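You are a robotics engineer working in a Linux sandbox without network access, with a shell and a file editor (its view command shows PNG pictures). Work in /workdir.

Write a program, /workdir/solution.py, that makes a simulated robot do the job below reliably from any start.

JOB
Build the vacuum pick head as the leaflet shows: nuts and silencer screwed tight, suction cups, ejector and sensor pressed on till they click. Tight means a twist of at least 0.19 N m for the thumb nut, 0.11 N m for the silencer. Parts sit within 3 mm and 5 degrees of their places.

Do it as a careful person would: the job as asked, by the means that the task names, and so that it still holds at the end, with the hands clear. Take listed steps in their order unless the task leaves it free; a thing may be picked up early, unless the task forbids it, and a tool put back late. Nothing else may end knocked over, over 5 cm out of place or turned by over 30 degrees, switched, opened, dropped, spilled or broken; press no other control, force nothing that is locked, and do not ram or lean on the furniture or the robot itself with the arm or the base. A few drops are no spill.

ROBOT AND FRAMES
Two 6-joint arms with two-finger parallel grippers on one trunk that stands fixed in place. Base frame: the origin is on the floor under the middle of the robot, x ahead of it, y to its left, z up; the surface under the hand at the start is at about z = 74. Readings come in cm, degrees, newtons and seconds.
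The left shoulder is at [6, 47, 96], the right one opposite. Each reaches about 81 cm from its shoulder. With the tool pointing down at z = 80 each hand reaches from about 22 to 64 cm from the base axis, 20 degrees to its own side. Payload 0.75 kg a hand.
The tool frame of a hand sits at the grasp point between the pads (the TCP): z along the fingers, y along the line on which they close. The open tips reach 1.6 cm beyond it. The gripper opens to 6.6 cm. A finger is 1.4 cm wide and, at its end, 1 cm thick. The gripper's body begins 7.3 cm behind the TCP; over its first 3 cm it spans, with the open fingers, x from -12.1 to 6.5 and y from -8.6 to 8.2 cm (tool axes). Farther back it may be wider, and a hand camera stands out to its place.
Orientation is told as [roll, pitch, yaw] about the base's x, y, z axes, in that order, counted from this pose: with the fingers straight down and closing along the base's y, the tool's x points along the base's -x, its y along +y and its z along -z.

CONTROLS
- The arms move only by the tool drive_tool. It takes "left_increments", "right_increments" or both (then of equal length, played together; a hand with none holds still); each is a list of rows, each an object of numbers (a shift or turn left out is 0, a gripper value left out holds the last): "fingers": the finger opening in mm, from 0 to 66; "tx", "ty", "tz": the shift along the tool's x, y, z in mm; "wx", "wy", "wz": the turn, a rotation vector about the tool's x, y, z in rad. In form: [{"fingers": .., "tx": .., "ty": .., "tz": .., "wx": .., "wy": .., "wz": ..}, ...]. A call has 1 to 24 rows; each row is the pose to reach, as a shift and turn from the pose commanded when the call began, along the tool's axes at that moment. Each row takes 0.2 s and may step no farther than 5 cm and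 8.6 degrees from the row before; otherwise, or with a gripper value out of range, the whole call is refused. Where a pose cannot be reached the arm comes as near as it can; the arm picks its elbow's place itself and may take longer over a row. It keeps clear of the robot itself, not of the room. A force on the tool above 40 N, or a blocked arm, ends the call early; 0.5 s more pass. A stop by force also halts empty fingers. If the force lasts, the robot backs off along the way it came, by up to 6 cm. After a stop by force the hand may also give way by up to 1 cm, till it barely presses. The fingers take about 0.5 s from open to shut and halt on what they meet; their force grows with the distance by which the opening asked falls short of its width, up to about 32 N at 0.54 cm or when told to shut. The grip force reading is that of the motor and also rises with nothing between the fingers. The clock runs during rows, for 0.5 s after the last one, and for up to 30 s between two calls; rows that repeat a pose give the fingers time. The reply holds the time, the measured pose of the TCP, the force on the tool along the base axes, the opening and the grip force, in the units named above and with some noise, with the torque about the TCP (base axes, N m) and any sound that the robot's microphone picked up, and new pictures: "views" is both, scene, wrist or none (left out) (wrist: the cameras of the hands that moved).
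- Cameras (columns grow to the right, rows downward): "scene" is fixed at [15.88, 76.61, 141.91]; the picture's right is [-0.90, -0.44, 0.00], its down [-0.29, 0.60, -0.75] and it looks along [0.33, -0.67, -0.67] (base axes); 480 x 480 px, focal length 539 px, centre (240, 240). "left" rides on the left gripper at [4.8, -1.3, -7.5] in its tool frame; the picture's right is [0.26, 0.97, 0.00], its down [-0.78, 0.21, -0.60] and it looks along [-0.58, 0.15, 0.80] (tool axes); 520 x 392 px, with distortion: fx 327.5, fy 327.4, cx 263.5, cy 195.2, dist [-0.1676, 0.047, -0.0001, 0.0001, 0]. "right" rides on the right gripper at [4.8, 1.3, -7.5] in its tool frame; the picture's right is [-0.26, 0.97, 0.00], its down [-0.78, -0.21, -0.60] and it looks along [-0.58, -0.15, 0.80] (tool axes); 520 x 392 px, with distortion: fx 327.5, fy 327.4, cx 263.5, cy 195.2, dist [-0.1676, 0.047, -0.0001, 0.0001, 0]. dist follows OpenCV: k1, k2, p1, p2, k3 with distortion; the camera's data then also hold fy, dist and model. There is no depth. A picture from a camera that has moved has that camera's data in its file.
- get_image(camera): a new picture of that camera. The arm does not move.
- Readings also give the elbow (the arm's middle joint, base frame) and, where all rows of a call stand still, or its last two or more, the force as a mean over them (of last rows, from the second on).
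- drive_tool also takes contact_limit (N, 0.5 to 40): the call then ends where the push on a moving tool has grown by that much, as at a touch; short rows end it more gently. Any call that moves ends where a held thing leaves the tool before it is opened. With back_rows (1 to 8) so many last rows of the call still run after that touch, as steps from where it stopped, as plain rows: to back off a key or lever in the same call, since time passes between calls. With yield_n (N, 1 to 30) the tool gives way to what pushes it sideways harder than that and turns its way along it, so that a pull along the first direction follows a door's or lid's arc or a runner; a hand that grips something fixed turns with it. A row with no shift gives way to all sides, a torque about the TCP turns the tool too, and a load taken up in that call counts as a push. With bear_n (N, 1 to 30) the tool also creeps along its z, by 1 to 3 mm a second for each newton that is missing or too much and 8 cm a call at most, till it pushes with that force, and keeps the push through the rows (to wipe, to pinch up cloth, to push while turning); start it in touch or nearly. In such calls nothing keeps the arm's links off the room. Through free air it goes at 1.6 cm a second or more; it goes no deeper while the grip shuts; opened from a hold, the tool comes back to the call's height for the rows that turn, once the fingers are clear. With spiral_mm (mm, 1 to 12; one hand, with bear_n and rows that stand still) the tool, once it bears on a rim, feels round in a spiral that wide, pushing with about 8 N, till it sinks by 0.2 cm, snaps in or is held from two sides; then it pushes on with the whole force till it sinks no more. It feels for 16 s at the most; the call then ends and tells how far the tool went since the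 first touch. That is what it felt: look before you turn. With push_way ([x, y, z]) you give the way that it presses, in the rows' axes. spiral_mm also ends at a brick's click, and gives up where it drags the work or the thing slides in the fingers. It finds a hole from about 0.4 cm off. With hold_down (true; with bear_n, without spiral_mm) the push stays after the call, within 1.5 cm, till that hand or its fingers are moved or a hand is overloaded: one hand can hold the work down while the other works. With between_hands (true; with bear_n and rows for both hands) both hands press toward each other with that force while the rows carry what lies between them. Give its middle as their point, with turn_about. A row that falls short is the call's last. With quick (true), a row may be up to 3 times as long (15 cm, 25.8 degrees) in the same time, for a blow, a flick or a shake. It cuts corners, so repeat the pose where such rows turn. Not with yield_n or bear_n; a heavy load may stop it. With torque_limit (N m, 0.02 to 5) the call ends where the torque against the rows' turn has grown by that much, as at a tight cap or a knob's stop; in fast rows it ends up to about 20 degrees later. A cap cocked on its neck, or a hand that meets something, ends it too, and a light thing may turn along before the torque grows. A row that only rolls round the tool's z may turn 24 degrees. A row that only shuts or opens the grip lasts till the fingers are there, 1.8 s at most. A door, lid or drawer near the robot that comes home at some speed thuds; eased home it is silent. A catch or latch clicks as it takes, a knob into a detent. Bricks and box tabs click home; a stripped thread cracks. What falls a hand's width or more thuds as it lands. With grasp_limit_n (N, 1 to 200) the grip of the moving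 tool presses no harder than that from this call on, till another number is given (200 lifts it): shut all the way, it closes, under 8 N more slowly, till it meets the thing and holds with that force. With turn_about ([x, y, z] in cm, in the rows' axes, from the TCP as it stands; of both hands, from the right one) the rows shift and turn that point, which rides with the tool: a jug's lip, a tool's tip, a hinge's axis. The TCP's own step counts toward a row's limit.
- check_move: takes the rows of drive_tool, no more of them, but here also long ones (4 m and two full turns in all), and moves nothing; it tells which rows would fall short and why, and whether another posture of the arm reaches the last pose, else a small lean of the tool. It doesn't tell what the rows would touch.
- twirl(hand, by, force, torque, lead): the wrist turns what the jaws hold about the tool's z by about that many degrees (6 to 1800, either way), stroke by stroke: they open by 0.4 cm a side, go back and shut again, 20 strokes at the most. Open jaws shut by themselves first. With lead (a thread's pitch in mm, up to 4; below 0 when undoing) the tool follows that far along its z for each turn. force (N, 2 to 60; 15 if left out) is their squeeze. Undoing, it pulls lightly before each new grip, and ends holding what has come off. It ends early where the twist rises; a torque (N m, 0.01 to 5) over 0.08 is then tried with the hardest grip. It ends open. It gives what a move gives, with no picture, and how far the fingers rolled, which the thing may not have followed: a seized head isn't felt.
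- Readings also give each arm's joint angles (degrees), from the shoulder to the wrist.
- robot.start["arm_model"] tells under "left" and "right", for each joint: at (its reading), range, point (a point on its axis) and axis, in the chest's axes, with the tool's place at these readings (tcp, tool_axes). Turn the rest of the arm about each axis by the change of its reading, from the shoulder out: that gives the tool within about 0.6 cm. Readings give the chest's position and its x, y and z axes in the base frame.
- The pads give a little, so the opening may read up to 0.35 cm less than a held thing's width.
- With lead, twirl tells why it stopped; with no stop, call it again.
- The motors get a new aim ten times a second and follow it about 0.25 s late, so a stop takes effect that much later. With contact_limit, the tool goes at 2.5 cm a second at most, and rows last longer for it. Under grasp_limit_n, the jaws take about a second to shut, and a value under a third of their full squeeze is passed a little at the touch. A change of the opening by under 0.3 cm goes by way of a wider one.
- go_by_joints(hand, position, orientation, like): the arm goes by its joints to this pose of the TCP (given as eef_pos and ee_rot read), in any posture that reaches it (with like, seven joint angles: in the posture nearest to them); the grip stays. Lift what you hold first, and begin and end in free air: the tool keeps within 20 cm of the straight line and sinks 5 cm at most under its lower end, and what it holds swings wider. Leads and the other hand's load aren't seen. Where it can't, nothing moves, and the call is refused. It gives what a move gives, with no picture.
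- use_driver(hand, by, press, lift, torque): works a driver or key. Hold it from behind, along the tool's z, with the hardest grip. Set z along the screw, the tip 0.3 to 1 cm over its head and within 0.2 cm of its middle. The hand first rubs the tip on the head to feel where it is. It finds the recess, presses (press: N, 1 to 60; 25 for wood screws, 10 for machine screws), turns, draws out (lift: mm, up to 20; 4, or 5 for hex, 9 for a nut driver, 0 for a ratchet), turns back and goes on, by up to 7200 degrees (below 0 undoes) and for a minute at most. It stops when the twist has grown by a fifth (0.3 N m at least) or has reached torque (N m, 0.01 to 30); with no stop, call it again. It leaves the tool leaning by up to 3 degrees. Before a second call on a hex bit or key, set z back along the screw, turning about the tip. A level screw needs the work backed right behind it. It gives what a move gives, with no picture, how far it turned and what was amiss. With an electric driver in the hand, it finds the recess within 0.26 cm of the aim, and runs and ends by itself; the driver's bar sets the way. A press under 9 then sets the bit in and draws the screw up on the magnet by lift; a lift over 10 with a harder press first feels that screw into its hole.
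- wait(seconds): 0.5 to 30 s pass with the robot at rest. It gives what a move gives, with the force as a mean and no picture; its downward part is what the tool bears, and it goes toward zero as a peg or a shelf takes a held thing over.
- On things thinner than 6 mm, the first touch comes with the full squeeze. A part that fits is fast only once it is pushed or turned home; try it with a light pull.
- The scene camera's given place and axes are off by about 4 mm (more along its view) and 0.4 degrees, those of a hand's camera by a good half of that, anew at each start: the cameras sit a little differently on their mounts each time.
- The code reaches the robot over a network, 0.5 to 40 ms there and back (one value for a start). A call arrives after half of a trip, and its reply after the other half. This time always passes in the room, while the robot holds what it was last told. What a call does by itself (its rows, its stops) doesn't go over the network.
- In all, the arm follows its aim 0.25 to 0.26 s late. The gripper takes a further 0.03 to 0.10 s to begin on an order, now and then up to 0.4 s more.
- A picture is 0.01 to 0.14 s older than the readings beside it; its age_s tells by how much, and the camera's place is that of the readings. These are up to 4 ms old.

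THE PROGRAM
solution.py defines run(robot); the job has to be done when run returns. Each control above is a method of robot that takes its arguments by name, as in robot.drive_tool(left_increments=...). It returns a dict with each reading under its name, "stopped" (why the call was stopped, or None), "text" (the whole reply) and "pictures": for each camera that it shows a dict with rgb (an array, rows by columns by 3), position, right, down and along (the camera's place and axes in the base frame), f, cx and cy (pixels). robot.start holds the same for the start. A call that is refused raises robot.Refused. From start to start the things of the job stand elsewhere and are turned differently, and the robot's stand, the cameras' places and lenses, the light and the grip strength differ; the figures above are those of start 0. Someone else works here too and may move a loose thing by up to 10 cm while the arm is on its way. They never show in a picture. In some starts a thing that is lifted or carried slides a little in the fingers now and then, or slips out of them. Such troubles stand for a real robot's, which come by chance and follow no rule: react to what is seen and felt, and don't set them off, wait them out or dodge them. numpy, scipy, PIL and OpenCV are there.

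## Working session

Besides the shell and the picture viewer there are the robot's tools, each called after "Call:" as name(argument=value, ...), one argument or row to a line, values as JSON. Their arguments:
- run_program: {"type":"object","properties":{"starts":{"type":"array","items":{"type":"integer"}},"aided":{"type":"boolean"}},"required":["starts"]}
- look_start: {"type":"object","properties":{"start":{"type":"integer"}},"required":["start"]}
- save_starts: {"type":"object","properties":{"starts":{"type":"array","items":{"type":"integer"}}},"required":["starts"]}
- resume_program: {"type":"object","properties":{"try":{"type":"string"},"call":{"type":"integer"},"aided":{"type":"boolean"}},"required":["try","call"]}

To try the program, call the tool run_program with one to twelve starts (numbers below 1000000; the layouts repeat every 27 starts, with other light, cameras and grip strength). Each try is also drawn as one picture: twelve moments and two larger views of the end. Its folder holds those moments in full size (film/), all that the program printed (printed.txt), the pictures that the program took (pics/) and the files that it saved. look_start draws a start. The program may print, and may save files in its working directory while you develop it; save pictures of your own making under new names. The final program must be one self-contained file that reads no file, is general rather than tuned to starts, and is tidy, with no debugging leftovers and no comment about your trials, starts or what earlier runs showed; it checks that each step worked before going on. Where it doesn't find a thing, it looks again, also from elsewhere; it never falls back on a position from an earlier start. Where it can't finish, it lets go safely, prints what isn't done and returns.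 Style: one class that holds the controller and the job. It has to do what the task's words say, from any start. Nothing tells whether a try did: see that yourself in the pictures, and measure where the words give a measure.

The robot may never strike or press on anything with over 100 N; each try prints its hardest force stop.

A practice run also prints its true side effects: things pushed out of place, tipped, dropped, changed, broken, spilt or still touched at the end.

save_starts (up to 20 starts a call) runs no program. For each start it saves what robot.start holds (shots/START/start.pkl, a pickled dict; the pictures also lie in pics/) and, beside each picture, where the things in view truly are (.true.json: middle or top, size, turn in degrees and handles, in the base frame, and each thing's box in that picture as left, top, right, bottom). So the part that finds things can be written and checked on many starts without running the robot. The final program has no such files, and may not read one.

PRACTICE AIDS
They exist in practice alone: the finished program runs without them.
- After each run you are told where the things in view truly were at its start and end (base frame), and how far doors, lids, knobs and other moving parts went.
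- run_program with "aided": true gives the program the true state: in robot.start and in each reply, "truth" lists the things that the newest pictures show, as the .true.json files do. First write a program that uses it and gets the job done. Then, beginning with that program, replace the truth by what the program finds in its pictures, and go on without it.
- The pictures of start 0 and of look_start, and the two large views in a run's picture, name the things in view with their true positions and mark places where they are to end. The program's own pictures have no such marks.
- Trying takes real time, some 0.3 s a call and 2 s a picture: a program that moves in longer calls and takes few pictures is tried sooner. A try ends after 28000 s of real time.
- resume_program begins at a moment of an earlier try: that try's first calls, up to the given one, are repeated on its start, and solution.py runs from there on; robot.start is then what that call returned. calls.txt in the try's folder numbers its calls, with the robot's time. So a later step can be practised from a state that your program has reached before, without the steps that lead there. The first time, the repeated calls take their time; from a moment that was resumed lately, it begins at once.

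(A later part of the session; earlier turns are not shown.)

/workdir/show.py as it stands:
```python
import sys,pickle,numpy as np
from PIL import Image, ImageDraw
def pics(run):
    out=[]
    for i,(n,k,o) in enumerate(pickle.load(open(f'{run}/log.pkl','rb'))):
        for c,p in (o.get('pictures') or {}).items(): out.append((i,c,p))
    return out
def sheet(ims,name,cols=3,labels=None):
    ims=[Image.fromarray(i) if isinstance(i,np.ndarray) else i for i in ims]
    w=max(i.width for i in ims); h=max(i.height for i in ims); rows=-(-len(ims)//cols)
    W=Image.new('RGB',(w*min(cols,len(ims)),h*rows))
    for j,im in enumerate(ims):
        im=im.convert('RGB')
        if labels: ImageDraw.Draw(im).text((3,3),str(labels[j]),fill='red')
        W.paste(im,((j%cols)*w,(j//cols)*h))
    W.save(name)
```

Call:
run_program(
  starts=[184,187,162,164,165,166,168,169,171,172],
  aided=true,
)

```text
start 184: the program ran to its end; ended at 1454 s after 899 calls; force stops 0; side effects: none; picture: runs/031_start184/film.png
truly, at the start (base frame, cm): pick head body middle [39.3, 5.5, 76.4], turned 9.0 degrees; brass stem middle [56.0, 16.7, 76.6], turned 108.0 degrees; brass stem middle [57.7, 7.3, 76.6], turned -5.0 degrees; brass stem middle [34.6, 27.7, 76.6], turned 134.0 degrees; brass stem middle [46.1, -7.9, 76.6], turned 106.0 degrees; retaining strip middle [55.2, -45.3, 75.5], turned 75.0 degrees; thumb nut middle [27.2, -19.4, 74.7], turned -88.0 degrees; thumb nut middle [33.6, -13.8, 74.7], turned -171.0 degrees; silencer middle [29.8, -36.3, 76.2], turned -135.0 degrees; ejector cartridge middle [48.2, -12.9, 75.6], turned -164.0 degrees; vacuum sensor middle [58.1, -18.3, 75.6], turned 35.0 degrees; suction cup middle [26.6, 28.3,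 74.9], turned 30.0 degrees; suction cup middle [35.1, 18.2, 74.9], turned -87.0 degrees; suction cup middle [38.5, -10.3, 74.9], turned -149.0 degrees; suction cup middle [30.8, 45.3, 74.9], turned -50.0 degrees; stem stand middle [45.5, 27.0, 74.9], turned -90.0 degrees
truly, at the end (base frame, cm): pick head body middle [37.6, 3.7, 76.4], turned -43.0 degrees; brass stem middle [41.1, -3.5, 78.0], turned 80.0 degrees; brass stem middle [37.5, -0.1, 78.0], turned -30.0 degrees; brass stem middle [33.8, 3.4, 78.0], turned 106.0 degrees; brass stem middle [30.2, 6.8, 78.0], turned 123.0 degrees; retaining strip middle [35.7, 1.7, 77.3], turned -44.0 degrees; thumb nut middle [44.7, -6.9, 78.5], turned 40.0 degrees; thumb nut middle [26.7, 10.2, 78.4], turned -128.0 degrees; silencer middle [29.8, -36.3, 76.2], turned -135.0 degrees; ejector cartridge middle [48.2, -12.9, 75.6], turned -164.0 degrees; vacuum sensor middle [55.9, -19.7, 75.4], turned -147.0 degrees; suction cup middle [26.6, 28.3, 74.9], turned 30.0 degrees; suction cup middle [35.1, 18.2, 74.9], turned -87.0 degrees; suction cup middle [38.8, -10.2, 74.9], turned -155.0 degrees; suction cup middle [30.8, 45.3, 74.9], turned -50.0 degrees; fitting stand middle [40.5, -32.0, 75.0], turned -90.0 degrees
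Stopped: a step failed again and again (the nut is not where it was)
Not done: nut, silencer, ejector, sensor, cup, cup, cup, cup

start 187: the program ran to its end; ended at 1339 s after 888 calls; force stops 0; side effects: none; picture: runs/031_start187/film.png
truly, at the start (base frame, cm): pick head body middle [40.8, 7.3, 76.4], turned 4.0 degrees; brass stem middle [64.0, 26.7, 76.6], turned 121.0 degrees; brass stem middle [43.0, 36.9, 77.2], turned -35.0 degrees; brass stem middle [38.6, 41.4, 76.6], turned 151.0 degrees; brass stem middle [30.6, 23.8, 76.6], turned -179.0 degrees; retaining strip middle [54.0, -41.6, 75.6], turned 80.0 degrees; thumb nut middle [39.9, -24.4, 75.3], turned -43.0 degrees; thumb nut middle [27.5, -21.5, 74.7], turned 65.0 degrees; silencer middle [62.9, -28.9, 76.2], turned 120.0 degrees; ejector cartridge middle [43.0, -9.1, 75.6], turned 103.0 degrees; vacuum sensor middle [45.0, -14.4, 75.6], turned -29.0 degrees; suction cup middle [36.7, 21.3, 74.9], turned -120.0 degrees; suction cup middle [48.7, 44.5, 74.9], turned 113.0 degrees; suction cup middle [57.7, 21.5, 74.9], turned -69.0 degrees; suction cup middle [49.1, -4.8, 74.9], turned -17.0 degrees; stem stand middle [46.6, 28.5, 74.9], turned -90.0 degrees
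truly, at the end (base frame, cm): pick head body middle [37.8, 0.9, 76.4], turned 55.0 degrees; brass stem middle [35.9, -6.9, 78.0], turned 86.0 degrees; brass stem middle [41.6, 1.3, 78.0], turned -69.0 degrees; brass stem middle [44.5, 5.4, 78.0], turned -168.0 degrees; brass stem middle [38.7, -2.8, 78.0], turned 131.0 degrees; retaining strip middle [40.2, -0.8, 77.3], turned 55.0 degrees; thumb nut middle [47.3, 9.4, 78.4], turned 17.0 degrees; thumb nut middle [33.1, -10.9, 78.4], turned 49.0 degrees; silencer middle [35.2, 2.7, 78.0], turned 163.0 degrees; ejector cartridge middle [32.0, -1.8, 76.6], turned 112.0 degrees; vacuum sensor middle [38.3, 7.2, 77.2], turned 55.0 degrees; suction cup middle [38.7, -2.8, 81.0], turned -141.0 degrees; suction cup middle [41.6, 1.3, 81.0], turned 62.0 degrees; suction cup middle [44.5, 5.4, 81.0], turned -90.0 degrees; suction cup middle [35.9, -6.9, 81.0], turned -8.0 degrees; stem stand middle [46.6, 28.5, 74.9], turned -90.0 degrees
The pick head is built.

start 162: the program ran to its end; ended at 1303 s after 817 calls; force stops 0; side effects: none; picture: runs/031_start162/film.png
truly, at the start (base frame, cm): pick head body middle [42.7, 2.8, 76.4], turned 79.0 degrees; brass stem middle [36.3, 45.8, 76.6], turned 57.0 degrees; brass stem middle [26.5, 30.7, 76.6], turned -69.0 degrees; brass stem middle [56.9, 16.7, 76.6], turned -136.0 degrees; brass stem middle [29.0, -0.1, 76.6], turned -88.0 degrees; retaining strip middle [52.6, -34.7, 75.6], turned -99.0 degrees; thumb nut middle [49.7, -18.2, 74.7], turned -1.0 degrees; thumb nut middle [29.1, -34.9, 74.7], turned 150.0 degrees; silencer middle [70.4, -22.2, 76.2], turned -45.0 degrees; ejector cartridge middle [55.1, -5.8, 75.6], turned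 -42.0 degrees; vacuum sensor middle [30.4, -14.1, 75.6], turned 101.0 degrees; suction cup middle [61.2, 12.4, 74.9], turned 105.0 degrees; suction cup middle [26.7, 22.1, 74.9], turned 23.0 degrees; suction cup middle [30.6, 12.5, 74.9], turned 92.0 degrees; suction cup middle [36.2, 32.4, 74.9], turned 152.0 degrees; stem stand middle [45.5, 32.0, 74.9], turned -90.0 degrees
truly, at the end (base frame, cm): pick head body middle [42.0, 2.7, 76.4], turned 77.0 degrees; brass stem middle [45.3, 4.5, 78.0], turned 89.0 degrees; brass stem middle [46.4, 9.4, 78.0], turned -67.0 degrees; brass stem middle [44.2, -0.3, 78.0], turned -163.0 degrees; brass stem middle [43.1, -5.2, 78.0], turned -101.0 degrees; retaining strip middle [44.8, 2.1, 77.3], turned 77.0 degrees; thumb nut middle [42.0, -10.0, 78.4], turned -6.0 degrees; thumb nut middle [47.6, 14.2, 78.4], turned 149.0 degrees; silencer middle [38.8, 3.5, 78.0], turned 78.0 degrees; ejector cartridge middle [40.9, -2.3, 75.5], turned -29.0 degrees; vacuum sensor middle [30.4, -14.1, 75.6], turned 101.0 degrees; suction cup middle [61.2, 12.4, 74.9], turned 105.0 degrees; suction cup middle [30.6, 12.5, 74.9], turned 92.0 degrees; stem stand middle [45.5, 32.0, 74.9], turned -90.0 degrees; fitting stand middle [40.5, -27.0, 75.0], turned -90.0 degrees; strip rest middle [52.6, -34.7, 74.6], turned -99.0 degrees
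Stopped: a step failed again and again (the ejector cannot be grasped)
Not done: ejector, sensor, cup, cup, cup, cup

start 164: the program ran to its end; ended at 1467 s after 961 calls; force stops 0; side effects: none; picture: runs/031_start164/film.png
truly, at the start (base frame, cm): pick head body middle [53.0, -2.2, 76.4], turned -9.0 degrees; brass stem middle [65.9, 24.4, 76.6], turned -149.0 degrees; brass stem middle [48.1, 10.2, 76.6], turned 0.0 degrees; brass stem middle [51.8, 15.3, 76.6], turned 55.0 degrees; retaining strip middle [59.3, -29.0, 75.6], turned -86.0 degrees; thumb nut middle [66.7, -25.0, 74.7], turned -60.0 degrees; thumb nut middle [44.1, -34.6, 74.7], turned 117.0 degrees; silencer middle [46.3, -18.2, 76.8], turned 143.0 degrees; ejector cartridge middle [34.1, 9.5, 75.6], turned 125.0 degrees; vacuum sensor middle [32.2, -24.8, 75.6], turned 104.0 degrees; suction cup middle [40.2, 42.2, 74.9], turned 1.0 degrees; suction cup middle [71.3, 24.6, 74.9], turned -163.0 degrees; suction cup middle [43.3, 10.2, 74.9], turned -149.0 degrees; suction cup middle [31.9, 32.3, 74.9], turned -69.0 degrees; fitting stand middle [47.2, -21.7, 75.0], turned -100.0 degrees; stem stand middle [50.5, 32.0, 74.9], turned -90.0 degrees
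truly, at the end (base frame, cm): pick head body middle [39.1, 3.6, 76.4], turned -67.0 degrees; brass stem middle [39.3, -4.4, 78.0], turned -167.0 degrees; brass stem middle [35.4, 4.9, 78.0], turned -37.0 degrees; brass stem middle [37.4, 0.2, 78.0], turned -18.0 degrees; brass stem middle [33.5, 9.5, 78.0], turned 33.0 degrees; retaining strip middle [36.3, 2.6, 77.3], turned -67.0 degrees; thumb nut middle [31.6, 14.0, 78.4], turned -39.0 degrees; thumb nut middle [41.2, -8.9, 78.4], turned 145.0 degrees; silencer middle [42.1, 4.9, 78.0], turned 120.0 degrees; ejector cartridge middle [39.9, 10.0, 76.6], turned 117.0 degrees; vacuum sensor middle [44.2, -0.2, 77.2], turned 113.0 degrees; suction cup middle [37.4, 0.2, 81.0], turned -84.0 degrees; suction cup middle [39.3, -4.4, 81.0], turned 114.0 degrees; suction cup middle [35.4, 4.9, 81.0], turned 159.0 degrees; suction cup middle [33.5, 9.5, 81.0], turned -90.0 degrees; stem stand middle [50.5, 32.0, 74.9], turned -90.0 degrees
The pick head is built.

start 165: the program ran to its end; ended at 1308 s after 762 calls; force stops 0; side effects: none; picture: runs/031_start165/film.png
truly, at the start (base frame, cm): pick head body middle [41.8, -7.2, 76.4], turned 88.0 degrees; brass stem middle [46.3, 13.5, 76.6], turned -130.0 degrees; brass stem middle [54.2, 30.7, 76.6], turned 174.0 degrees; brass stem middle [29.4, 5.0, 76.6], turned 62.0 degrees; brass stem middle [33.5, 13.8, 76.6], turned 50.0 degrees; retaining strip middle [29.2, -33.2, 74.4], turned -101.0 degrees; thumb nut middle [53.3, 4.7, 74.7], turned -129.0 degrees; thumb nut middle [43.3, -28.6, 75.3], turned -114.0 degrees; silencer middle [27.4, -11.4, 76.2], turned -124.0 degrees; ejector cartridge middle [56.4, -6.4, 75.6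], turned -134.0 degrees; vacuum sensor middle [71.5, -22.8, 75.6], turned 133.0 degrees; suction cup middle [53.9, 0.0, 74.9], turned 7.0 degrees; suction cup middle [58.5, 11.0, 74.9], turned 144.0 degrees; suction cup middle [49.5, 27.3, 75.0], turned 74.0 degrees; suction cup middle [48.9, 20.5, 75.1], turned -112.0 degrees; fitting stand middle [40.5, -32.0, 75.0], turned -90.0 degrees
truly, at the end (base frame, cm): pick head body middle [41.6, -7.2, 76.4], turned 88.0 degrees; brass stem middle [44.6, -4.8, 78.0], turned -164.0 degrees; brass stem middle [44.8, 0.2, 78.0], turned 142.0 degrees; brass stem middle [44.4, -9.8, 78.0], turned 62.0 degrees; retaining strip middle [44.5, -7.3, 77.3], turned -92.0 degrees; thumb nut middle [44.0, -19.7, 78.4], turned -167.0 degrees; silencer middle [27.4, -11.4, 76.2], turned -124.0 degrees; vacuum sensor middle [71.5, -22.8, 75.6], turned 133.0 degrees; suction cup middle [53.9, 0.0, 74.9], turned 7.0 degrees; suction cup middle [49.5, 27.3, 75.0], turned 74.0 degrees; fitting stand middle [40.5, -32.0, 75.0], turned -90.0 degrees; stem stand middle [42.8, 31.4, 74.9], turned -99.0 degrees; strip rest middle [53.5, -34.5, 74.6], turned -90.0 degrees
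Stopped: a step failed again and again (the nut is not where it was)
Not done: nut, silencer, ejector, sensor, cup, cup, cup, cup

start 166: the program ran to its end; ended at 1023 s after 580 calls; force stops 0; side effects: none; picture: runs/031_start166/film.png
truly, at the start (base frame, cm): pick head body middle [48.3, -10.6, 76.4], turned 180.0 degrees; brass stem middle [45.1, 4.0, 76.6], turned 104.0 degrees; brass stem middle [44.7, 44.5, 76.6], turned -84.0 degrees; brass stem middle [48.4, 10.0, 76.6], turned 54.0 degrees; brass stem middle [47.0, 15.4, 76.6], turned 161.0 degrees; retaining strip middle [58.9, -36.0, 75.6], turned -87.0 degrees; thumb nut middle [52.1, -22.1, 74.7], turned -38.0 degrees; thumb nut middle [28.2, -17.9, 74.7], turned -74.0 degrees; silencer middle [26.8, -29.1, 76.2], turned -156.0 degrees; ejector cartridge middle [41.9, -0.5, 75.6], turned 161.0 degrees; vacuum sensor middle [50.9, -39.7, 75.6], turned 45.0 degrees; suction cup middle [48.5, 30.0, 74.9], turned -133.0 degrees; suction cup middle [44.0, 26.6, 75.1], turned -127.0 degrees; suction cup middle [56.2, 4.4, 74.9], turned 39.0 degrees; suction cup middle [36.3, -0.3, 74.9], turned 54.0 degrees; fitting stand middle [40.5, -32.0, 75.0], turned -90.0 degrees
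truly, at the end (base frame, cm): pick head body middle [36.4, -13.4, 76.4], turned -179.0 degrees; brass stem middle [43.8, -10.5, 78.0], turned 80.0 degrees; brass stem middle [28.9, -10.7, 78.0], turned 142.0 degrees; brass stem middle [33.8, -10.6, 78.0], turned 57.0 degrees; brass stem middle [38.9, -10.6, 78.0], turned 104.0 degrees; retaining strip middle [43.8, -13.1, 76.0], turned -179.0 degrees; thumb nut middle [27.5, -36.1, 74.7], turned -8.0 degrees; thumb nut middle [27.7, -0.2, 74.7], turned -75.0 degrees; silencer middle [26.8, -29.1, 76.2], turned -156.0 degrees; ejector cartridge middle [41.9, -0.5, 75.6], turned 161.0 degrees; vacuum sensor middle [50.9, -39.7, 75.6], turned 45.0 degrees; suction cup middle [44.0, 26.6, 75.1], turned -127.0 degrees; suction cup middle [56.2, 4.4, 74.9], turned 39.0 degrees; suction cup middle [36.3, -0.3, 74.9], turned 54.0 degrees; fitting stand middle [40.5, -32.0, 75.0], turned -90.0 degrees; stem stand middle [34.0, 24.7, 74.9], turned -126.0 degrees
Stopped: a step failed again and again (the strip is not where it was)
Not done: strip, nut, nut, silencer, ejector, sensor, cup, cup, cup, cup

start 168: the program ran to its end; ended at 1162 s after 771 calls; force stops 0; side effects: none; picture: runs/031_start168/film.png
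truly, at the start (base frame, cm): pick head body middle [40.3, -6.0, 76.4], turned -110.0 degrees; brass stem middle [40.1, 17.5, 76.6], turned -78.0 degrees; brass stem middle [32.4, 25.3, 76.6], turned 115.0 degrees; brass stem middle [30.8, 18.1, 76.6], turned 72.0 degrees; brass stem middle [54.3, 3.4, 76.6], turned 110.0 degrees; retaining strip middle [58.5, -32.1, 75.5], turned -100.0 degrees; thumb nut middle [42.8, -39.4, 75.3], turned 162.0 degrees; thumb nut middle [74.9, -30.8, 74.7], turned -158.0 degrees; silencer middle [69.7, -23.9, 76.2], turned -22.0 degrees; ejector cartridge middle [52.0, -28.0, 75.6], turned -16.0 degrees; vacuum sensor middle [36.7, -45.2, 75.6], turned -6.0 degrees; suction cup middle [60.9, 41.9, 74.9], turned -46.0 degrees; suction cup middle [58.0, 18.2, 74.9], turned -47.0 degrees; suction cup middle [56.6, -6.5, 74.9], turned -82.0 degrees; suction cup middle [57.9, 8.9, 74.9], turned -23.0 degrees; fitting stand middle [45.5, -32.0, 75.0], turned -90.0 degrees
truly, at the end (base frame, cm): pick head body middle [40.0, -5.7, 76.4], turned -111.0 degrees; brass stem middle [40.0, 2.3, 78.0], turned -82.0 degrees; brass stem middle [36.4, -7.0, 78.0], turned 138.0 degrees; brass stem middle [38.2, -2.3, 78.0], turned 51.0 degrees; brass stem middle [34.7, -11.7, 78.0], turned 74.0 degrees; retaining strip middle [37.3, -4.8, 77.3], turned -111.0 degrees; thumb nut middle [41.7, 6.9, 78.4], turned -173.0 degrees; thumb nut middle [33.0, -16.3, 78.4], turned -123.0 degrees; silencer middle [43.1, -6.8, 78.0], turned -27.0 degrees; ejector cartridge middle [45.0, -1.6, 76.7], turned 22.0 degrees; vacuum sensor middle [41.2, -12.0, 77.2], turned 69.0 degrees; suction cup middle [38.2, -2.3, 81.0], turned -121.0 degrees; suction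 cup middle [40.0, 2.3, 81.0], turned -83.0 degrees; suction cup middle [34.7, -11.7, 81.0], turned -71.0 degrees; suction cup middle [36.4, -7.0, 81.0], turned -59.0 degrees; fitting stand middle [45.5, -32.0, 75.0], turned -90.0 degrees
The pick head is built.

start 169: the program ran to its end; ended at 809 s after 476 calls; force stops 0; side effects: none; picture: runs/031_start169/film.png
truly, at the start (base frame, cm): pick head body middle [38.6, -14.0, 76.4], turned -136.0 degrees; brass stem middle [56.0, 21.2, 76.6], turned -173.0 degrees; brass stem middle [56.3, -3.8, 76.6], turned -154.0 degrees; brass stem middle [57.9, 33.8, 76.6], turned -14.0 degrees; brass stem middle [41.0, 34.9, 76.6], turned -21.0 degrees; retaining strip middle [54.6, -53.3, 75.6], turned 77.0 degrees; thumb nut middle [39.9, -30.9, 74.7], turned -89.0 degrees; thumb nut middle [37.8, -53.1, 74.7], turned 69.0 degrees; silencer middle [58.3, -25.8, 76.2], turned 94.0 degrees; ejector cartridge middle [57.9, -8.6, 75.6], turned 27.0 degrees; vacuum sensor middle [61.7, -32.5, 75.6], turned -121.0 degrees; suction cup middle [62.4, 9.0, 74.9], turned -106.0 degrees; suction cup middle [57.5, 10.2, 74.9], turned 8.0 degrees; suction cup middle [60.9, -1.3, 74.9], turned 146.0 degrees; suction cup middle [61.0, 4.0, 74.9], turned 138.0 degrees; stem stand middle [45.5, 17.0, 74.9], turned -90.0 degrees
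truly, at the end (base frame, cm): pick head body middle [36.7, -15.8, 76.4], turned -136.0 degrees; brass stem middle [32.9, -15.4, 78.0], turned -165.0 degrees; brass stem middle [36.5, -11.9, 78.0], turned 178.0 degrees; brass stem middle [29.3, -18.9, 78.0], turned -149.0 degrees; brass stem middle [40.1, -8.5, 78.0], turned -124.0 degrees; retaining strip middle [34.8, -13.7, 77.3], turned 44.0 degrees; thumb nut middle [39.9, -30.9, 74.7], turned -89.0 degrees; thumb nut middle [37.8, -53.1, 74.7], turned 69.0 degrees; silencer middle [58.3, -25.8, 76.2], turned 94.0 degrees; ejector cartridge middle [57.9, -8.6, 75.6], turned 27.0 degrees; vacuum sensor middle [61.7, -32.5, 75.6], turned -121.0 degrees; suction cup middle [60.9, -1.3, 74.9], turned 146.0 degrees; fitting stand middle [40.5, -42.0, 75.0], turned -90.0 degrees; strip rest middle [54.2, -49.6, 74.6], turned -99.0 degrees; stem stand middle [45.5, 17.0, 74.9], turned -90.0 degrees
Stopped: a step failed again and again (the strip is not where it was)
Not done: strip, nut, nut, silencer, ejector, sensor, cup, cup, cup, cup

start 171: the program ran to its end; ended at 1193 s after 713 calls; force stops 0; side effects: none; picture: runs/031_start171/film.png
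truly, at the start (base frame, cm): pick head body middle [53.5, -9.0, 76.4], turned 3.0 degrees; brass stem middle [34.3, -5.2, 76.6], turned -55.0 degrees; brass stem middle [37.5, 8.9, 76.6], turned -56.0 degrees; brass stem middle [45.9, 3.6, 76.6], turned -79.0 degrees; brass stem middle [46.9, 7.5, 76.6], turned 100.0 degrees; retaining strip middle [64.7, -40.0, 75.6], turned -79.0 degrees; thumb nut middle [31.3, -22.0, 74.7], turned -179.0 degrees; thumb nut middle [52.0, -19.2, 74.7], turned 3.0 degrees; silencer middle [42.7, -34.9, 76.8], turned 173.0 degrees; ejector cartridge middle [33.9, -27.4, 75.6], turned -116.0 degrees; vacuum sensor middle [53.6, -28.1, 75.6], turned 133.0 degrees; suction cup middle [62.7, 2.0, 74.9], turned -82.0 degrees; suction cup middle [59.5, 9.2, 74.9], turned -144.0 degrees; suction cup middle [64.8, 17.0, 74.9], turned 28.0 degrees; suction cup middle [66.4, 34.5, 74.9], turned 69.0 degrees; stem stand middle [50.5, 22.0, 74.9], turned -90.0 degrees
truly, at the end (base frame, cm): pick head body middle [43.4, -14.5, 76.4], turned -12.0 degrees; brass stem middle [45.3, -17.8, 78.0], turned -106.0 degrees; brass stem middle [50.2, -18.8, 78.0], turned 115.0 degrees; retaining strip middle [42.8, -17.3, 77.3], turned -12.0 degrees; thumb nut middle [55.0, -19.8, 78.5], turned 167.0 degrees; thumb nut middle [30.7, -14.7, 78.4], turned 14.0 degrees; silencer middle [42.7, -34.9, 76.8], turned 173.0 degrees; ejector cartridge middle [33.9, -27.4, 75.6], turned -116.0 degrees; vacuum sensor middle [53.6, -28.1, 75.6], turned 133.0 degrees; suction cup middle [62.7, 2.0, 74.9], turned -82.0 degrees; suction cup middle [59.5, 9.2, 74.9], turned -144.0 degrees; suction cup middle [64.8, 17.0, 74.9], turned 28.0 degrees; suction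 cup middle [66.4, 34.5, 74.9], turned 69.0 degrees; fitting stand middle [47.2, -41.1, 75.0], turned -96.0 degrees; stem stand middle [50.5, 22.0, 74.9], turned -90.0 degrees; strip rest middle [62.5, -35.7, 74.6], turned -78.0 degrees
Stopped: a step failed again and again (None)
Not done: nut, silencer, ejector, sensor, cup, cup, cup, cup

start 172: the program ran to its end; ended at 1662 s after 1021 calls; force stops 0; side effects: none; picture: runs/031_start172/film.png
truly, at the start (base frame, cm): pick head body middle [45.5, 2.1, 76.4], turned -91.0 degrees; brass stem middle [56.6, 19.4, 76.6], turned -143.0 degrees; brass stem middle [27.4, -4.5, 76.6], turned 60.0 degrees; brass stem middle [29.9, 8.5, 76.6], turned 157.0 degrees; brass stem middle [57.3, -6.3, 76.6], turned -158.0 degrees; retaining strip middle [56.4, -32.5, 75.5], turned 82.0 degrees; thumb nut middle [30.2, -10.9, 74.7], turned 156.0 degrees; thumb nut middle [40.2, -19.4, 75.3], turned 165.0 degrees; silencer middle [29.7, 1.9, 76.2], turned 104.0 degrees; vacuum sensor middle [44.4, -38.4, 75.6], turned -62.0 degrees; suction cup middle [53.8, 46.0, 74.9], turned 19.0 degrees; suction cup middle [28.1, 16.9, 74.9], turned -136.0 degrees; suction cup middle [56.2, 13.2, 74.9], turned -141.0 degrees; suction cup middle [34.2, 0.0, 74.9], turned -163.0 degrees; stem stand middle [40.5, 32.0, 74.9], turned -90.0 degrees; fitting stand middle [35.5, -27.0, 75.0], turned -90.0 degrees
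truly, at the end (base frame, cm): pick head body middle [42.4, 6.4, 76.4], turned -91.0 degrees; brass stem middle [39.6, 8.9, 78.0], turned -157.0 degrees; retaining strip middle [39.6, 6.5, 77.3], turned -91.0 degrees; suction cup middle [59.3, 43.4, 75.0], turned -178.0 degrees; suction cup middle [39.6, 8.9, 81.0], turned -156.0 degrees; suction cup middle [39.7, 13.9, 81.0], turned -175.0 degrees; stem stand middle [40.5, 32.0, 74.9], turned -90.0 degrees; fitting stand middle [35.5, -27.0, 75.0], turned -90.0 degrees; strip rest middle [56.9, -25.8, 74.6], turned -95.0 degrees
Stopped: a step failed again and again (the cup cannot be grasped)
Not done: cup
```

```bash
cd /workdir; for s in 184 162 165 166 169 171 172 187 164 168; do echo "== $s"; grep -a -E "DROP|SETBACK|SOUND|Error|dragged|STOP|REACH" runs/031_start$s/notes.txt | cut -c1-130 | awk '{k=$0; sub(/^\[[0-9]*\] /,"",k); if(k!=p) print; p=k}' | head -14; done
```

```text
== 184
[99]   dragged [ 0.5  -0.02] 2.21 -2.32
[231] DROP strip [ 57.06 -27.29  87.83] 7 18 on body [ 35.21 -10.35  15.44]
[232] SOUND ['heard: thud']
[233] SETBACK the strip has slipped 
[352] DROP nut [28.58  1.47 82.89] 2 7 on body [-5.42 -7.98 11.07]
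[354] SETBACK the nut has slipped 
[483] DROP nut [ 34.55 -12.41  83.55] 3 9 on body [  8.98 -14.45  11.75]
[485] SETBACK the nut has slipped 
[659] SETBACK the fingers did not close on the part as they should 
[695] SETBACK the nut cannot be grasped on its seat 
[757] SETBACK the nut has not stayed on its seat 
[783] SETBACK no nut is to be seen 
[812] SETBACK the nut is not where it was 
[868] SETBACK no nut is to be seen 
== 162
[237] SETBACK the nut is not where it was 
[580] DROP ejector [43.17 -1.13 87.31] 8 15 on body [-4.28 -1.51 16.93]
[581] SOUND ['heard: thud']
[582] SETBACK the ejector has slipped 
[612] SETBACK the ejector cannot be grasped 
== 165
[344] DROP nut [40.93 10.79 83.57] 13 24 on body [18.34  2.15 11.75]
[346] SETBACK the nut has slipped 
[423] STOP drive_tool stopped in row 14 (left hand): the held thing left the tool; the commanded pose is now the measured one
[509] SETBACK the fingers did not close on the part as they should 
[543] SETBACK the nut cannot be grasped on its seat 
[575] SETBACK the nut has not stayed on its seat 
[605] SETBACK the nut is not where it was 
== 166
[103]   dragged [-0.01  0.01] -0.89 -1.68
[282] DROP strip [ 48.93 -17.66  83.97] 8 14 on body [-11.87   5.09  11.52]
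[283] SOUND ['heard: thud']
[284] SETBACK the strip has slipped 
[351] DROP strip [ 45.3  -13.93  82.9 ] 2 8 on body [-8.44  1.13 10.47]
[353] SETBACK the strip has slipped 
[392] DROP strip [ 43.45 -12.07  84.35] 2 5 on body [-2.3   0.55 11.81]
[394] SETBACK the strip has slipped 
[423] SETBACK the strip is not where it was 
[520] SETBACK the strip lies out of reach 
[550] SETBACK the strip is not where it was 
== 169
[79]   dragged [0.3  0.26] -0.19 -1.39
[235] DROP strip [ 35.51 -13.54  83.97] 15 16 on body [ 4.42 -2.54 11.77]
[237] SETBACK the strip has slipped 
[267] SETBACK the strip is not where it was 
== 171
[125]   dragged [ 0.86 -0.1 ] 8.25 -2.29
[377] DROP nut [ 54.98 -20.05  82.18] 10 11 on body [12.41 -2.98 10.28]
[379] SETBACK the nut has slipped 
[493] SETBACK the nut is not where it was 
[528] SETBACK the nut has not stayed on its seat 
[553] SETBACK no nut is to be seen 
[582] SETBACK the nut is not where it was 
[637] SETBACK no nut is to be seen 
== 172
[82]   dragged [ 0.14 -0.31] -0.09 -1.46
[389] DROP nut [33.48 -7.95 80.51] 1 5 on body [15.2  -9.16  8.64]
[391] SETBACK the nut has slipped 
[690] DROP cup [54.9  43.83 81.78] 2 16 on body [-36.78  12.04  10.54]
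[692] SETBACK the cup has slipped 
[777] SETBACK the cup cannot be grasped 
== 187
[1] SETBACK in calibration
[105]   dragged [-0.16 -0.02] 0.21 -1.64
[148] DROP stem [47.86 11.47 86.2 ] 10 17 on body [13.86 -0.52 15.87]
[150] SETBACK the stem has slipped 
[250] DROP stem [34.51 14.75 83.23] 14 29 on body [10.22  8.84 10.13]
[252] SETBACK the stem has slipped 
[386] DROP nut [ 27.26 -21.97  77.17] 0 7 on body [-25.17  -4.87   5.58]
[388] SETBACK the nut has slipped 
[500] SETBACK the nut is not where it was 
== 164
[131]   dragged [-0.52 -0.95] 6.76 -2.49
[324] DROP strip [ 55.62 -15.36  88.07] 10 25 on body [23.72  6.33 15.7 ]
[326] SETBACK the strip has slipped 
[367] SETBACK the fingers did not close on the part as they should 
[654] DROP silencer [ 44.32 -14.43  83.48] 3 8 on body [16.37 -4.45 10.57]
[656] SETBACK the silencer has slipped 
== 168
[610] DROP sensor [ 36.1  -45.72  77.12] 0 14 on body [38.26 10.66  6.33]
[612] SETBACK the sensor has slipped 
```

```bash
cd /workdir && n(){ awk -F'[][]' -v a=$2 -v b=$3 '$2>=a && $2<=b' runs/031_start$1/notes.txt | grep -v -E "survey|  body|  sight" | cut -c1-${4:-170}; }; echo 184; n 184 590 815; echo 165; n 165 395 610
```

```text
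184
[593]   shut 2.39 2.5
[605]   tighten -9 0.04 0.04 
[606]   centre [0.07 0.06 0.34]
[612]   stroke 2848 False 0.01 [ 0.15 -0.05  0.02] [-0.01  0.13  2.49]
[613]   centre [ 0.01 -0.13 -0.33]
[616]   centre [-0.09  0.16  0.32]
[619]   shut 2.38 2.5
[631]   tighten -9 0.03 0.02 
[632]   centre [ 0.06  0.02 -0.52]
[637]   stroke 3148 False -0.02 [ 0.14  0.02 -0.01] [-0.1   0.02  2.01]
[642]   shut 2.47 2.5
[654]   tighten -9 0.05 0.02 
[655]   centre [-0.   -0.04  0.28]
[659] SETBACK the fingers did not close on the part as they should 
[691]   sits nut [-0.04 -0.01 -0.12] 0.61 61 true [12.42 -2.91  4.5 ] tilt 180 yaw 83
[693]   sits nut [-0.01 -0.01 -0.5 ] 0.72 143 true [12.42 -2.91  4.5 ] tilt 180 yaw 83
[695]   sits nut [-0.02 -0.01 -0.45] 0.71 214 true [12.42 -2.91  4.5 ] tilt 180 yaw 83
[695] SETBACK the nut cannot be grasped on its seat 
[722]   sits nut [-0.01 -0.01 -0.43] 0.73 73 true [12.42 -2.91  4.5 ] tilt 180 yaw 83
[724]   sits nut [-0.01 -0.   -0.39] 0.72 145 true [12.42 -2.91  4.5 ] tilt 180 yaw 83
[726]   sits nut [-0.02  0.01 -0.4 ] 0.72 217 true [12.42 -2.91  4.5 ] tilt 180 yaw 83
[726] SETBACK the nut cannot be grasped on its seat 
[753]   sits nut [-0.04 -0.02 -0.1 ] 0.68 68 true [12.42 -2.91  4.5 ] tilt 180 yaw 83
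[755]   sits nut [-0.05 -0.04 -0.18] 0.58 117 true [12.42 -2.91  4.5 ] tilt 180 yaw 83
[757]   sits nut [-0.05 -0.04 -0.11] 0.59 178 true [12.42 -2.91  4.5 ] tilt 180 yaw 83
[757] SETBACK the nut has not stayed on its seat 
[783] second pass nut nut(48,-64,0.7 t53 m0.54) nut(52,-64,0.5 t47 m0.50) nut(46,59,0.5 t46 m0.43) nut(69,60,1.4 t85 m0.43)
[783] SETBACK no nut is to be seen 
[808] second pass nut nut(33,-64,0.5 t48 m0.59) nut(67,-10,-0.0 m0.56) nut(57,-31,1.4 t90 m0.50) nut(56,-21,-0.0 m0.44)
[812] second pass nut 
[812] inspect nut [ 32.83 -63.91  75.  ] 
[812] SETBACK the nut is not where it was 
165
[395]   centre [ 0.08 -0.15 -0.61]
[401]   stroke 447 False 0.02 [-0.03 -0.02  0.22] [-0.11  0.11  1.77]
[404]   centre [-0.08  0.09  0.37]
[410]   stroke 746 False 0.03 [ 0.12  0.22 -0.08] [ 0.22 -0.05  2.07]
[413]   centre [-0.09  0.2   0.23]
[416]   stroke 1046 False 0.05 [ 0.21  0.25 -0.28] [-0.33 -0.04  2.85]
[417]   centre [ 0.31 -0.   -0.39]
[420]   centre [-0.05 -0.02  0.42]
[423] STOP drive_tool stopped in row 14 (left hand): the held thing left the tool; the commanded pose is now the measured one
[423]   stroke 1340 True -0.01 [ 0.2   0.3  -0.44] [ 0.01 -0.06  3.14]
[424]   centre [ 0.03  0.01 -0.53]
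[432]   shut 2.4 2.5
[444]   tighten -9 0.02 0.03 
[449]   stroke 1640 False 0.02 [ 0.25  0.27 -0.5 ] [-0.   0.   2.4]
[450]   centre [ 0.  -0.   0.3]
[456]   centre [-0.29  0.25 -0.52]
[460]   stroke 1939 False 0.01 [ 0.28  0.33 -0.55] [ 0.05 -0.15  3.12]
[461]   centre [-0.08  0.12 -0.39]
[464]   centre [ 0.17 -0.06  0.3 ]
[468]   stroke 2239 False 0.02 [ 0.2   0.23 -0.48] [ 0.68 -0.13  2.88]
[469]   centre [-0.69  0.14 -0.22]
[473]   centre [-0.   -0.04  0.37]
[477]   stroke 2538 False 0.04 [ 0.21  0.26 -0.51] [-0.2   0.03  2.43]
[478]   centre [ 0.19 -0.04  0.28]
[481]   centre [-0.16 -0.18 -0.02]
[484]   shut 2.47 2.5
[496]   tighten -9 0.05 0.03 
[499]   centre [0.3  0.16 0.22]
[502]   stroke 2838 False 0.01 [ 0.18  0.11 -0.19] [0.07 0.05 2.7 ]
[503]   centre [-0.08 -0.06 -0.34]
[506]   centre [0.16 0.15 0.14]
[509]   shut 1.29 2.5
[509] SETBACK the fingers did not close on the part as they should 
[539]   sits nut [-0.01  0.03 -0.49] 0.7 70 true [12.41 -2.97  4.5 ] tilt 180 yaw 6
[541]   sits nut [-0.05 -0.04 -0.39] 0.64 128 true [12.41 -2.97  4.5 ] tilt 180 yaw 6
[543]   sits nut [-0.02 -0.02 -0.4 ] 0.66 199 true [12.41 -2.97  4.5 ] tilt 180 yaw 6
[543] SETBACK the nut cannot be grasped on its seat 
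[571]   sits nut [-0.01 -0.03 -0.39] 0.56 56 true [12.41 -2.97  4.5 ] tilt 180 yaw 6
[573]   sits nut [-0.01 -0.02 -0.42] 0.64 127 true [12.41 -2.97  4.5 ] tilt 180 yaw 6
[575]   sits nut [-0.01 -0.03 -0.41] 0.65 194 true [12.41 -2.97  4.5 ] tilt 180 yaw 6
[575] SETBACK the nut has not stayed on its seat 
[600] second pass nut nut(42,-65,0.6 t57 m0.71) nut(46,58,0.5 t45 m0.64) nut(49,19,-0.0 m0.54) nut(77,58,0.8 t47 m0.51)
[605] second pass nut 
[605] inspect nut [ 42.2  -64.88  75.03] 
[605] SETBACK the nut is not where it was 
```

```bash
cd /workdir && n(){ awk -F'[][]' -v a=$2 -v b=$3 '$2>=a && $2<=b' runs/031_start$1/notes.txt | grep -v -E "survey|  body|stroke" | cut -c1-${4:-170}; }; echo 171; n 171 377 560; ls -la runs/031_start*/log.pk | awk '{print $5/1e6,$9}'; cat rp.py | head -50
```

```text
171
[377] DROP nut [ 54.98 -20.05  82.18] 10 11 on body [12.41 -2.98 10.28]
[379] SETBACK the nut has slipped 
[409] inspect nut [ 55.06 -23.61  74.66] sen(53,-28,0.0 m0.92) nut(55,-23,0.1 m0.65)
[409] FETCH nut right cost 2.1 lean 0/0 grip [0.  0.  2.2] -> seat
[411]   sight nut [-0.03  0.01 -0.02] 0.0 80 0.8
[417]   sight nut [ 0.03  0.03 -0.01] 0.1 66 0.65
[417]   at grasp [0.14 0.28 0.05] true-est [ 0.6  -0.27  0.26] tilt 162/0
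[419]   sight nut [ 0.    0.02 -0.01] 0.1 67 0.67
[419]   at grasp [ 0.07 -0.04  0.02] true-est [ 0.6  -0.3   0.27] tilt 162/0
[420]   shut 2.35 2.5
[424]   load -0.02 [ 0.06 -0.01 -0.06] 50 49 0.68 (50, 51) H [-0.07 -0.    2.18] true-est [ 0.57 -0.25  0.29] tilt 163/0
[428]   peck nut [0.03 0.05 0.52] -0.55 [-0.15 -0.14 -0.55]  TRUE [-0.21 -0.12 -0.26] True
[432]   sight nut [-0.2  -0.   -0.38] 0.1 50 0.54
[432]   centre [0.19 0.32 0.18]
[438]   centre [0.12 0.34 0.43]
[442]   sight nut [-0.25  0.02 -0.37] 0.0 51 0.51
[442]   centre [-0.27 -0.02 -0.09]
[447]   centre [-0.15  0.   -0.28]
[453]   sight nut [-0.1   0.06 -0.26] 0.1 58 0.58
[456]   centre [-0.22  0.2  -0.26]
[460]   sight nut [-0.1   0.03 -0.24] 0.1 54 0.54
[463]   centre [-0.2   0.1  -0.51]
[467]   sight nut [-0.06  0.11 -0.21] 0.0 52 0.52
[472]   sight nut [-0.17  0.04 -0.38] 0.0 64 0.64
[472]   centre [-0.37  0.13  0.32]
[478]   centre [-0.24 -0.06 -0.49]
[481]   sight nut [-0.09  0.11 -0.03] 0.0 58 0.58
[486]   sight nut [-0.04  0.13 -0.13] 0.1 51 0.51
[486]   centre [-0.15  0.34  0.1 ]
[490]   centre [-0.01  0.   -0.36]
[493]   sight nut [ 0.19  0.06 -0.3 ] 0.0 43 0.43
[493] SETBACK the nut is not where it was 
[524]   sits nut [-0.02 -0.   -0.38] 0.7 70 true [12.45 -2.77  4.5 ] tilt 180 yaw 179
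[526]   sits nut [-0.01  0.   -0.1 ] 0.53 106 true [12.45 -2.77  4.5 ] tilt 180 yaw 179
[528]   sits nut [ 0.01  0.02 -0.43] 0.65 196 true [12.45 -2.77  4.5 ] tilt 180 yaw 179
[528] SETBACK the nut has not stayed on its seat 
[553] second pass nut nut(62,-42,1.3 t95 m0.46) nut(55,54,1.1 t83 m0.45) nut(62,55,0.2 t39 m0.43) nut(59,52,0.0 m0.31)
[553] SETBACK no nut is to be seen 
65.7441 runs/031_start162/log.pk
62.3016 runs/031_start164/log.pk
61.0624 runs/031_start165/log.pk
51.9459 runs/031_start166/log.pk
48.5206 runs/031_start168/log.pk
45.0158 runs/031_start169/log.pk
61.2971 runs/031_start171/log.pk
76.6104 runs/031_start172/log.pk
73.9873 runs/031_start184/log.pk
63.1012 runs/031_start187/log.pk
"""replay helpers for whole-job runs"""
from off import *
G={'note':lambda *a:None}
src=source('a_base','b_vision','c_parts','c_scene','d_ctrl','e_plan','f_job')
dev=source('z_dev'); dev=dev[dev.index('_NAME ='):dev.index('_run = run')]
exec(src+'\nimport pickle as _pk, time as _time\n_TRUTH=[None]\n'+dev,G); globals().update({k:v for k,v in G.items() if not k.startswith('__') and k not in('run','load','sheet')})
def builder(run,ck): return G['restore'](None,f'{run}/ck_{ck}.pkl')
def shot_of(b,L,i):
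    for n,k,o in L[max(0,i-60):i+1]: b.state.update(o)
    c=L[i][1].get('camera'); G['_TRUTH'][0]=L[i][2].get('truth')
    return b.shot_from(c,dec(L[i][2]['pictures'][c]))
def looks(L,a,b_): return [i for i in range(a,b_+1) if L[i][0]=='get_image']
def overlay(shot,part,half=45,k=4):
    uv=pixels_of(shot,middle_of(part)); im,f=crop(shot,uv,half,k)
    e=edges_of_kind(part.kind,shot,part.pose) if part.kind is not BODY else body_edges(shot,part.pose)
    return dots(im,f(pixels_of(shot,carry(part.pose,e[0]))))
```

```bash
cd /workdir && cat off.py | head -60; for s in 184 165 171 187 172; do echo == $s; grep -a -E "inspect nut|FETCH nut|SHIFT nut|at grasp.*(tilt 1[0-9][0-9]|tilt [4-9][0-9])|CK [456]" runs/031_start$s/notes.txt | cut -c1-150 | head -12; done
```

```text
"""offline helpers: replay of logged runs"""
import os; os.environ['OMP_NUM_THREADS']='1'; os.environ['OPENBLAS_NUM_THREADS']='1'
import pickle, glob, sys, time, json
import numpy as np, cv2
from PIL import Image, ImageDraw
from show import sheet
np.set_printoptions(linewidth=200,suppress=True,precision=2)
def source(*parts): return ''.join(open(f'/workdir/src/{p}.py').read() for p in parts)
def load(run,pictures=True):
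    out=[]
    with open(f'{run}/log.pk','rb') as f:
        while True:
            try: out.append(pickle.load(f))
            except (EOFError,pickle.UnpicklingError): break
    return out
def dec(p): return {**p,'rgb':cv2.imdecode(p['rgb'],1)} if p['rgb'].ndim<3 else p
class Fake:
    class Refused(Exception): pass
    def __init__(s,start): s.start={**start,'pictures':{c:dec(p) for c,p in start['pictures'].items()}}
def view(shot,k=1,g=125): return cv2.resize(np.clip(shot.rgb*g,0,255).astype(np.uint8),None,fx=k,fy=k,interpolation=cv2.INTER_CUBIC)
def dots(im,uv,k=1,col=(255,0,0),r=0):
    for q in np.reshape(uv,(-1,2)):
        if np.all(np.abs(q)<3000): cv2.circle(im,tuple(np.round((q+.5)*k-.5).astype(int).tolist()),r,col,-1)
    return im
def replay(G,run,ck='cal'):
    """builder with the checkpoint's calibration, and the run's log"""
    L=load(run); B=G['PickHeadBuilder']; B.init_job=getattr(B,'init_job',lambda s:None)
    b=B(Fake(L[0][2])); d=pickle.load(open(f'{run}/ck_{ck}.pkl','rb'))
    for k in ('offsets','mount','body','grey'): setattr(b,k,d[k])
    return b,L
def shot_at(b,L,i):
    for n,k,o in L[:i+1]: b.state.update(o)
    c=L[i][1].get('camera') or list(L[i][2]['pictures'])[0]
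    return b.shot_from(c,dec(L[i][2]['pictures'][c]))
def grid(ims,cols,path='/workdir/tmp/a.png'):
    w=max(i.shape[1] for i in ims); h=max(i.shape[0] for i in ims); R=(len(ims)+cols-1)//cols
    W=np.zeros((R*h,cols*w,3),np.uint8)
    for i,im in enumerate(ims): W[i//cols*h:i//cols*h+im.shape[0],i%cols*w:i%cols*w+im.shape[1]]=im
    Image.fromarray(W).save(path)
def crop(shot,uv,half,k,g=125):
    M=np.array([[k,0,k*(half-uv[0])+(k-1)/2],[0,k,k*(half-uv[1])+(k-1)/2]],float)
    im=cv2.warpAffine(np.clip(shot.rgb*g,0,255).astype(np.uint8),M,(int(2*half*k),)*2,flags=cv2.INTER_CUBIC)
    return im,(lambda p:np.asarray(p)@M[:,:2].T+M[:,2])
== 184
[269]   at grasp [0.02 0.   0.13] true-est [-0.48 -0.48  0.08] tilt 152/28
[291]   at grasp [ 0.04 -0.03  0.03] true-est [-0.77 -0.28  0.05] tilt 180/1
[314] CK 4 clock 496.9 cpu 103
[318] inspect nut [ 33.83 -13.47  74.74] cup(39,-10,0.0 m1.00) nut(34,-13,0.1 m0.93)
[318] SHIFT nut right cost 6.2 lean 0/0 grip [0.  0.  2.2] -> [28. -4. 74.] 1.0
[339] inspect nut [27.99 -4.14 74.75] cup(39,-10,0.0 m0.98) nut(28,-4,0.1 m0.95)
[339] FETCH nut left cost 1.5 lean 0/0 grip [0.  0.  2.2] -> seat
[383] inspect nut [28.51  1.62 74.74] nut(28,2,0.0 m0.93)
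[383] FETCH nut left cost 1.5 lean 0/0 grip [0.  0.  2.2] -> seat
[469] CK 5 clock 736.1 cpu 126
[474] inspect nut [ 27.51 -19.13  74.74] cup(39,-10,0.1 m0.97) nut(28,-19,0.0 m0.92)
[474] FETCH nut right cost 1.5 lean 0/0 grip [0.  0.  2.2] -> seat
== 165
[237] CK 4 clock 406.6 cpu 83
[242] inspect nut [ 43.31 -28.89  75.33] nut(43,-29,0.7 m0.93)
[242] FETCH nut right cost 1.5 lean 0/0 grip [0.  0.  2.2] -> seat
[328] CK 5 clock 552.4 cpu 87
[333] inspect nut [53.7   4.34 74.89] eje(57,-7,0.1 m0.99) cup(54,-0,0.1 m0.99) cup(59,11,0.2 m0.95) nut(54,4,0.2 m0.88)
[333] SHIFT nut left cost 7.5 lean 23/23 grip [-0.12  0.46  2.1 ] -> [30. 20. 74.] 1.0
[376] inspect nut [45.53 11.97 74.56] nut(45,12,-0.1 m0.71) cup(49,20,1.3 t89 m0.84)
[376] FETCH nut left cost 1.8 lean 0/0 grip [0.  0.  2.2] -> seat
[384]   at grasp [ 0.14 -0.   -0.3 ] true-est [-0.37  0.32  0.3 ] tilt 180/0
[605] inspect nut [ 42.2  -64.88  75.03] 
[635] inspect nut [ 32.51 -64.56  75.03] 
[668] inspect nut [ 27.59 -64.47  75.08] 
== 171
[92] inspect nut [ 51.37 -19.    74.63] sen(53,-28,0.0 m0.92) nut(51,-19,0.1 m0.86)
[92] SHIFT nut right cost 0.8 lean 0/0 grip [0.  0.  2.2] -> [29.6  0.  74. ] 1.0
[279] CK 4 clock 472.9 cpu 109
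[283] inspect nut [29.61 -0.06 74.71] nut(30,-0,0.1 m0.90)
[283] FETCH nut right cost 1.5 lean 0/0 grip [0.  0.  2.2] -> seat
[362] CK 5 clock 607.4 cpu 112
[366] inspect nut [ 30.75 -21.84  74.74] eje(33,-27,-0.0 m0.99) nut(31,-22,-0.0 m0.92)
[366] FETCH nut right cost 1.5 lean 0/0 grip [0.  0.  2.2] -> seat
[409] inspect nut [ 55.06 -23.61  74.66] sen(53,-28,0.0 m0.92) nut(55,-23,0.1 m0.65)
[409] FETCH nut right cost 2.1 lean 0/0 grip [0.  0.  2.2] -> seat
[417]   at grasp [0.14 0.28 0.05] true-est [ 0.6  -0.27  0.26] tilt 162/0
[419]   at grasp [ 0.07 -0.04  0.02] true-est [ 0.6  -0.3   0.27] tilt 162/0
== 187
[246]   at grasp [-0.05  0.   -0.17] true-est [-0.1   0.27 -0.02] tilt 109/110
[290]   at grasp [-0.01 -0.06 -0.41] true-est [-0.16  0.19  0.04] tilt 97/95
[295]   at grasp [ 0.01 -0.09 -0.38] true-est [-0.14  0.18  0.06] tilt 97/94
[300]   at grasp [ 0.01 -0.09 -0.37] true-est [-0.14  0.18  0.06] tilt 97/94
[373] CK 4 clock 617.2 cpu 174
[377] inspect nut [ 27.37 -21.64  74.84] nut(27,-22,0.1 m0.91)
[377] FETCH nut right cost 1.5 lean 0/0 grip [0.  0.  2.2] -> seat
[421] inspect nut [ 27.28 -21.85  74.78] nut(27,-22,0.1 m0.92)
[421] FETCH nut right cost 1.5 lean 0/0 grip [0.  0.  2.2] -> seat
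[494] CK 5 clock 799.6 cpu 191
[498] inspect nut [ 39.7  -24.69  75.37] sen(45,-15,0.0 m0.98) nut(40,-25,0.6 m0.97)
[498] SHIFT nut right cost 6.5 lean 0/0 grip [0.  0.  2.2] -> [28.  6. 74.] 1.0
== 172
[245] CK 4 clock 405.0 cpu 92
[250] inspect nut [ 41.16 -19.12  74.74] nut(41,-19,0.6 m0.94)
[250] SHIFT nut right cost 6.2 lean 0/0 grip [0.  0.  2.2] -> [28. -4. 74.] 1.0
[272] inspect nut [28.01 -4.15 74.75] eje(21,-4,0.1 m1.00) cup(34,1,0.0 m0.99) nut(31,-10,0.0 m0.91) nut(28,-4,0.1 m0.88) sil(30,2,0.1 m0.85)
[272] FETCH nut left cost 1.5 lean 0/0 grip [0.  0.  2.2] -> seat
[374] CK 5 clock 596.5 cpu 100
[378] inspect nut [ 30.62 -10.46  74.8 ] nut(31,-10,0.1 m0.78)
[378] FETCH nut right cost 1.5 lean 0/0 grip [0.  0.  2.2] -> seat
[423] inspect nut [33.64 -7.87 74.75] cup(34,1,0.0 m0.98) nut(33,-8,0.1 m0.81)
[423] FETCH nut right cost 1.5 lean 0/0 grip [0.  0.  2.2] -> seat
[526] CK 6 clock 841.6 cpu 135
```

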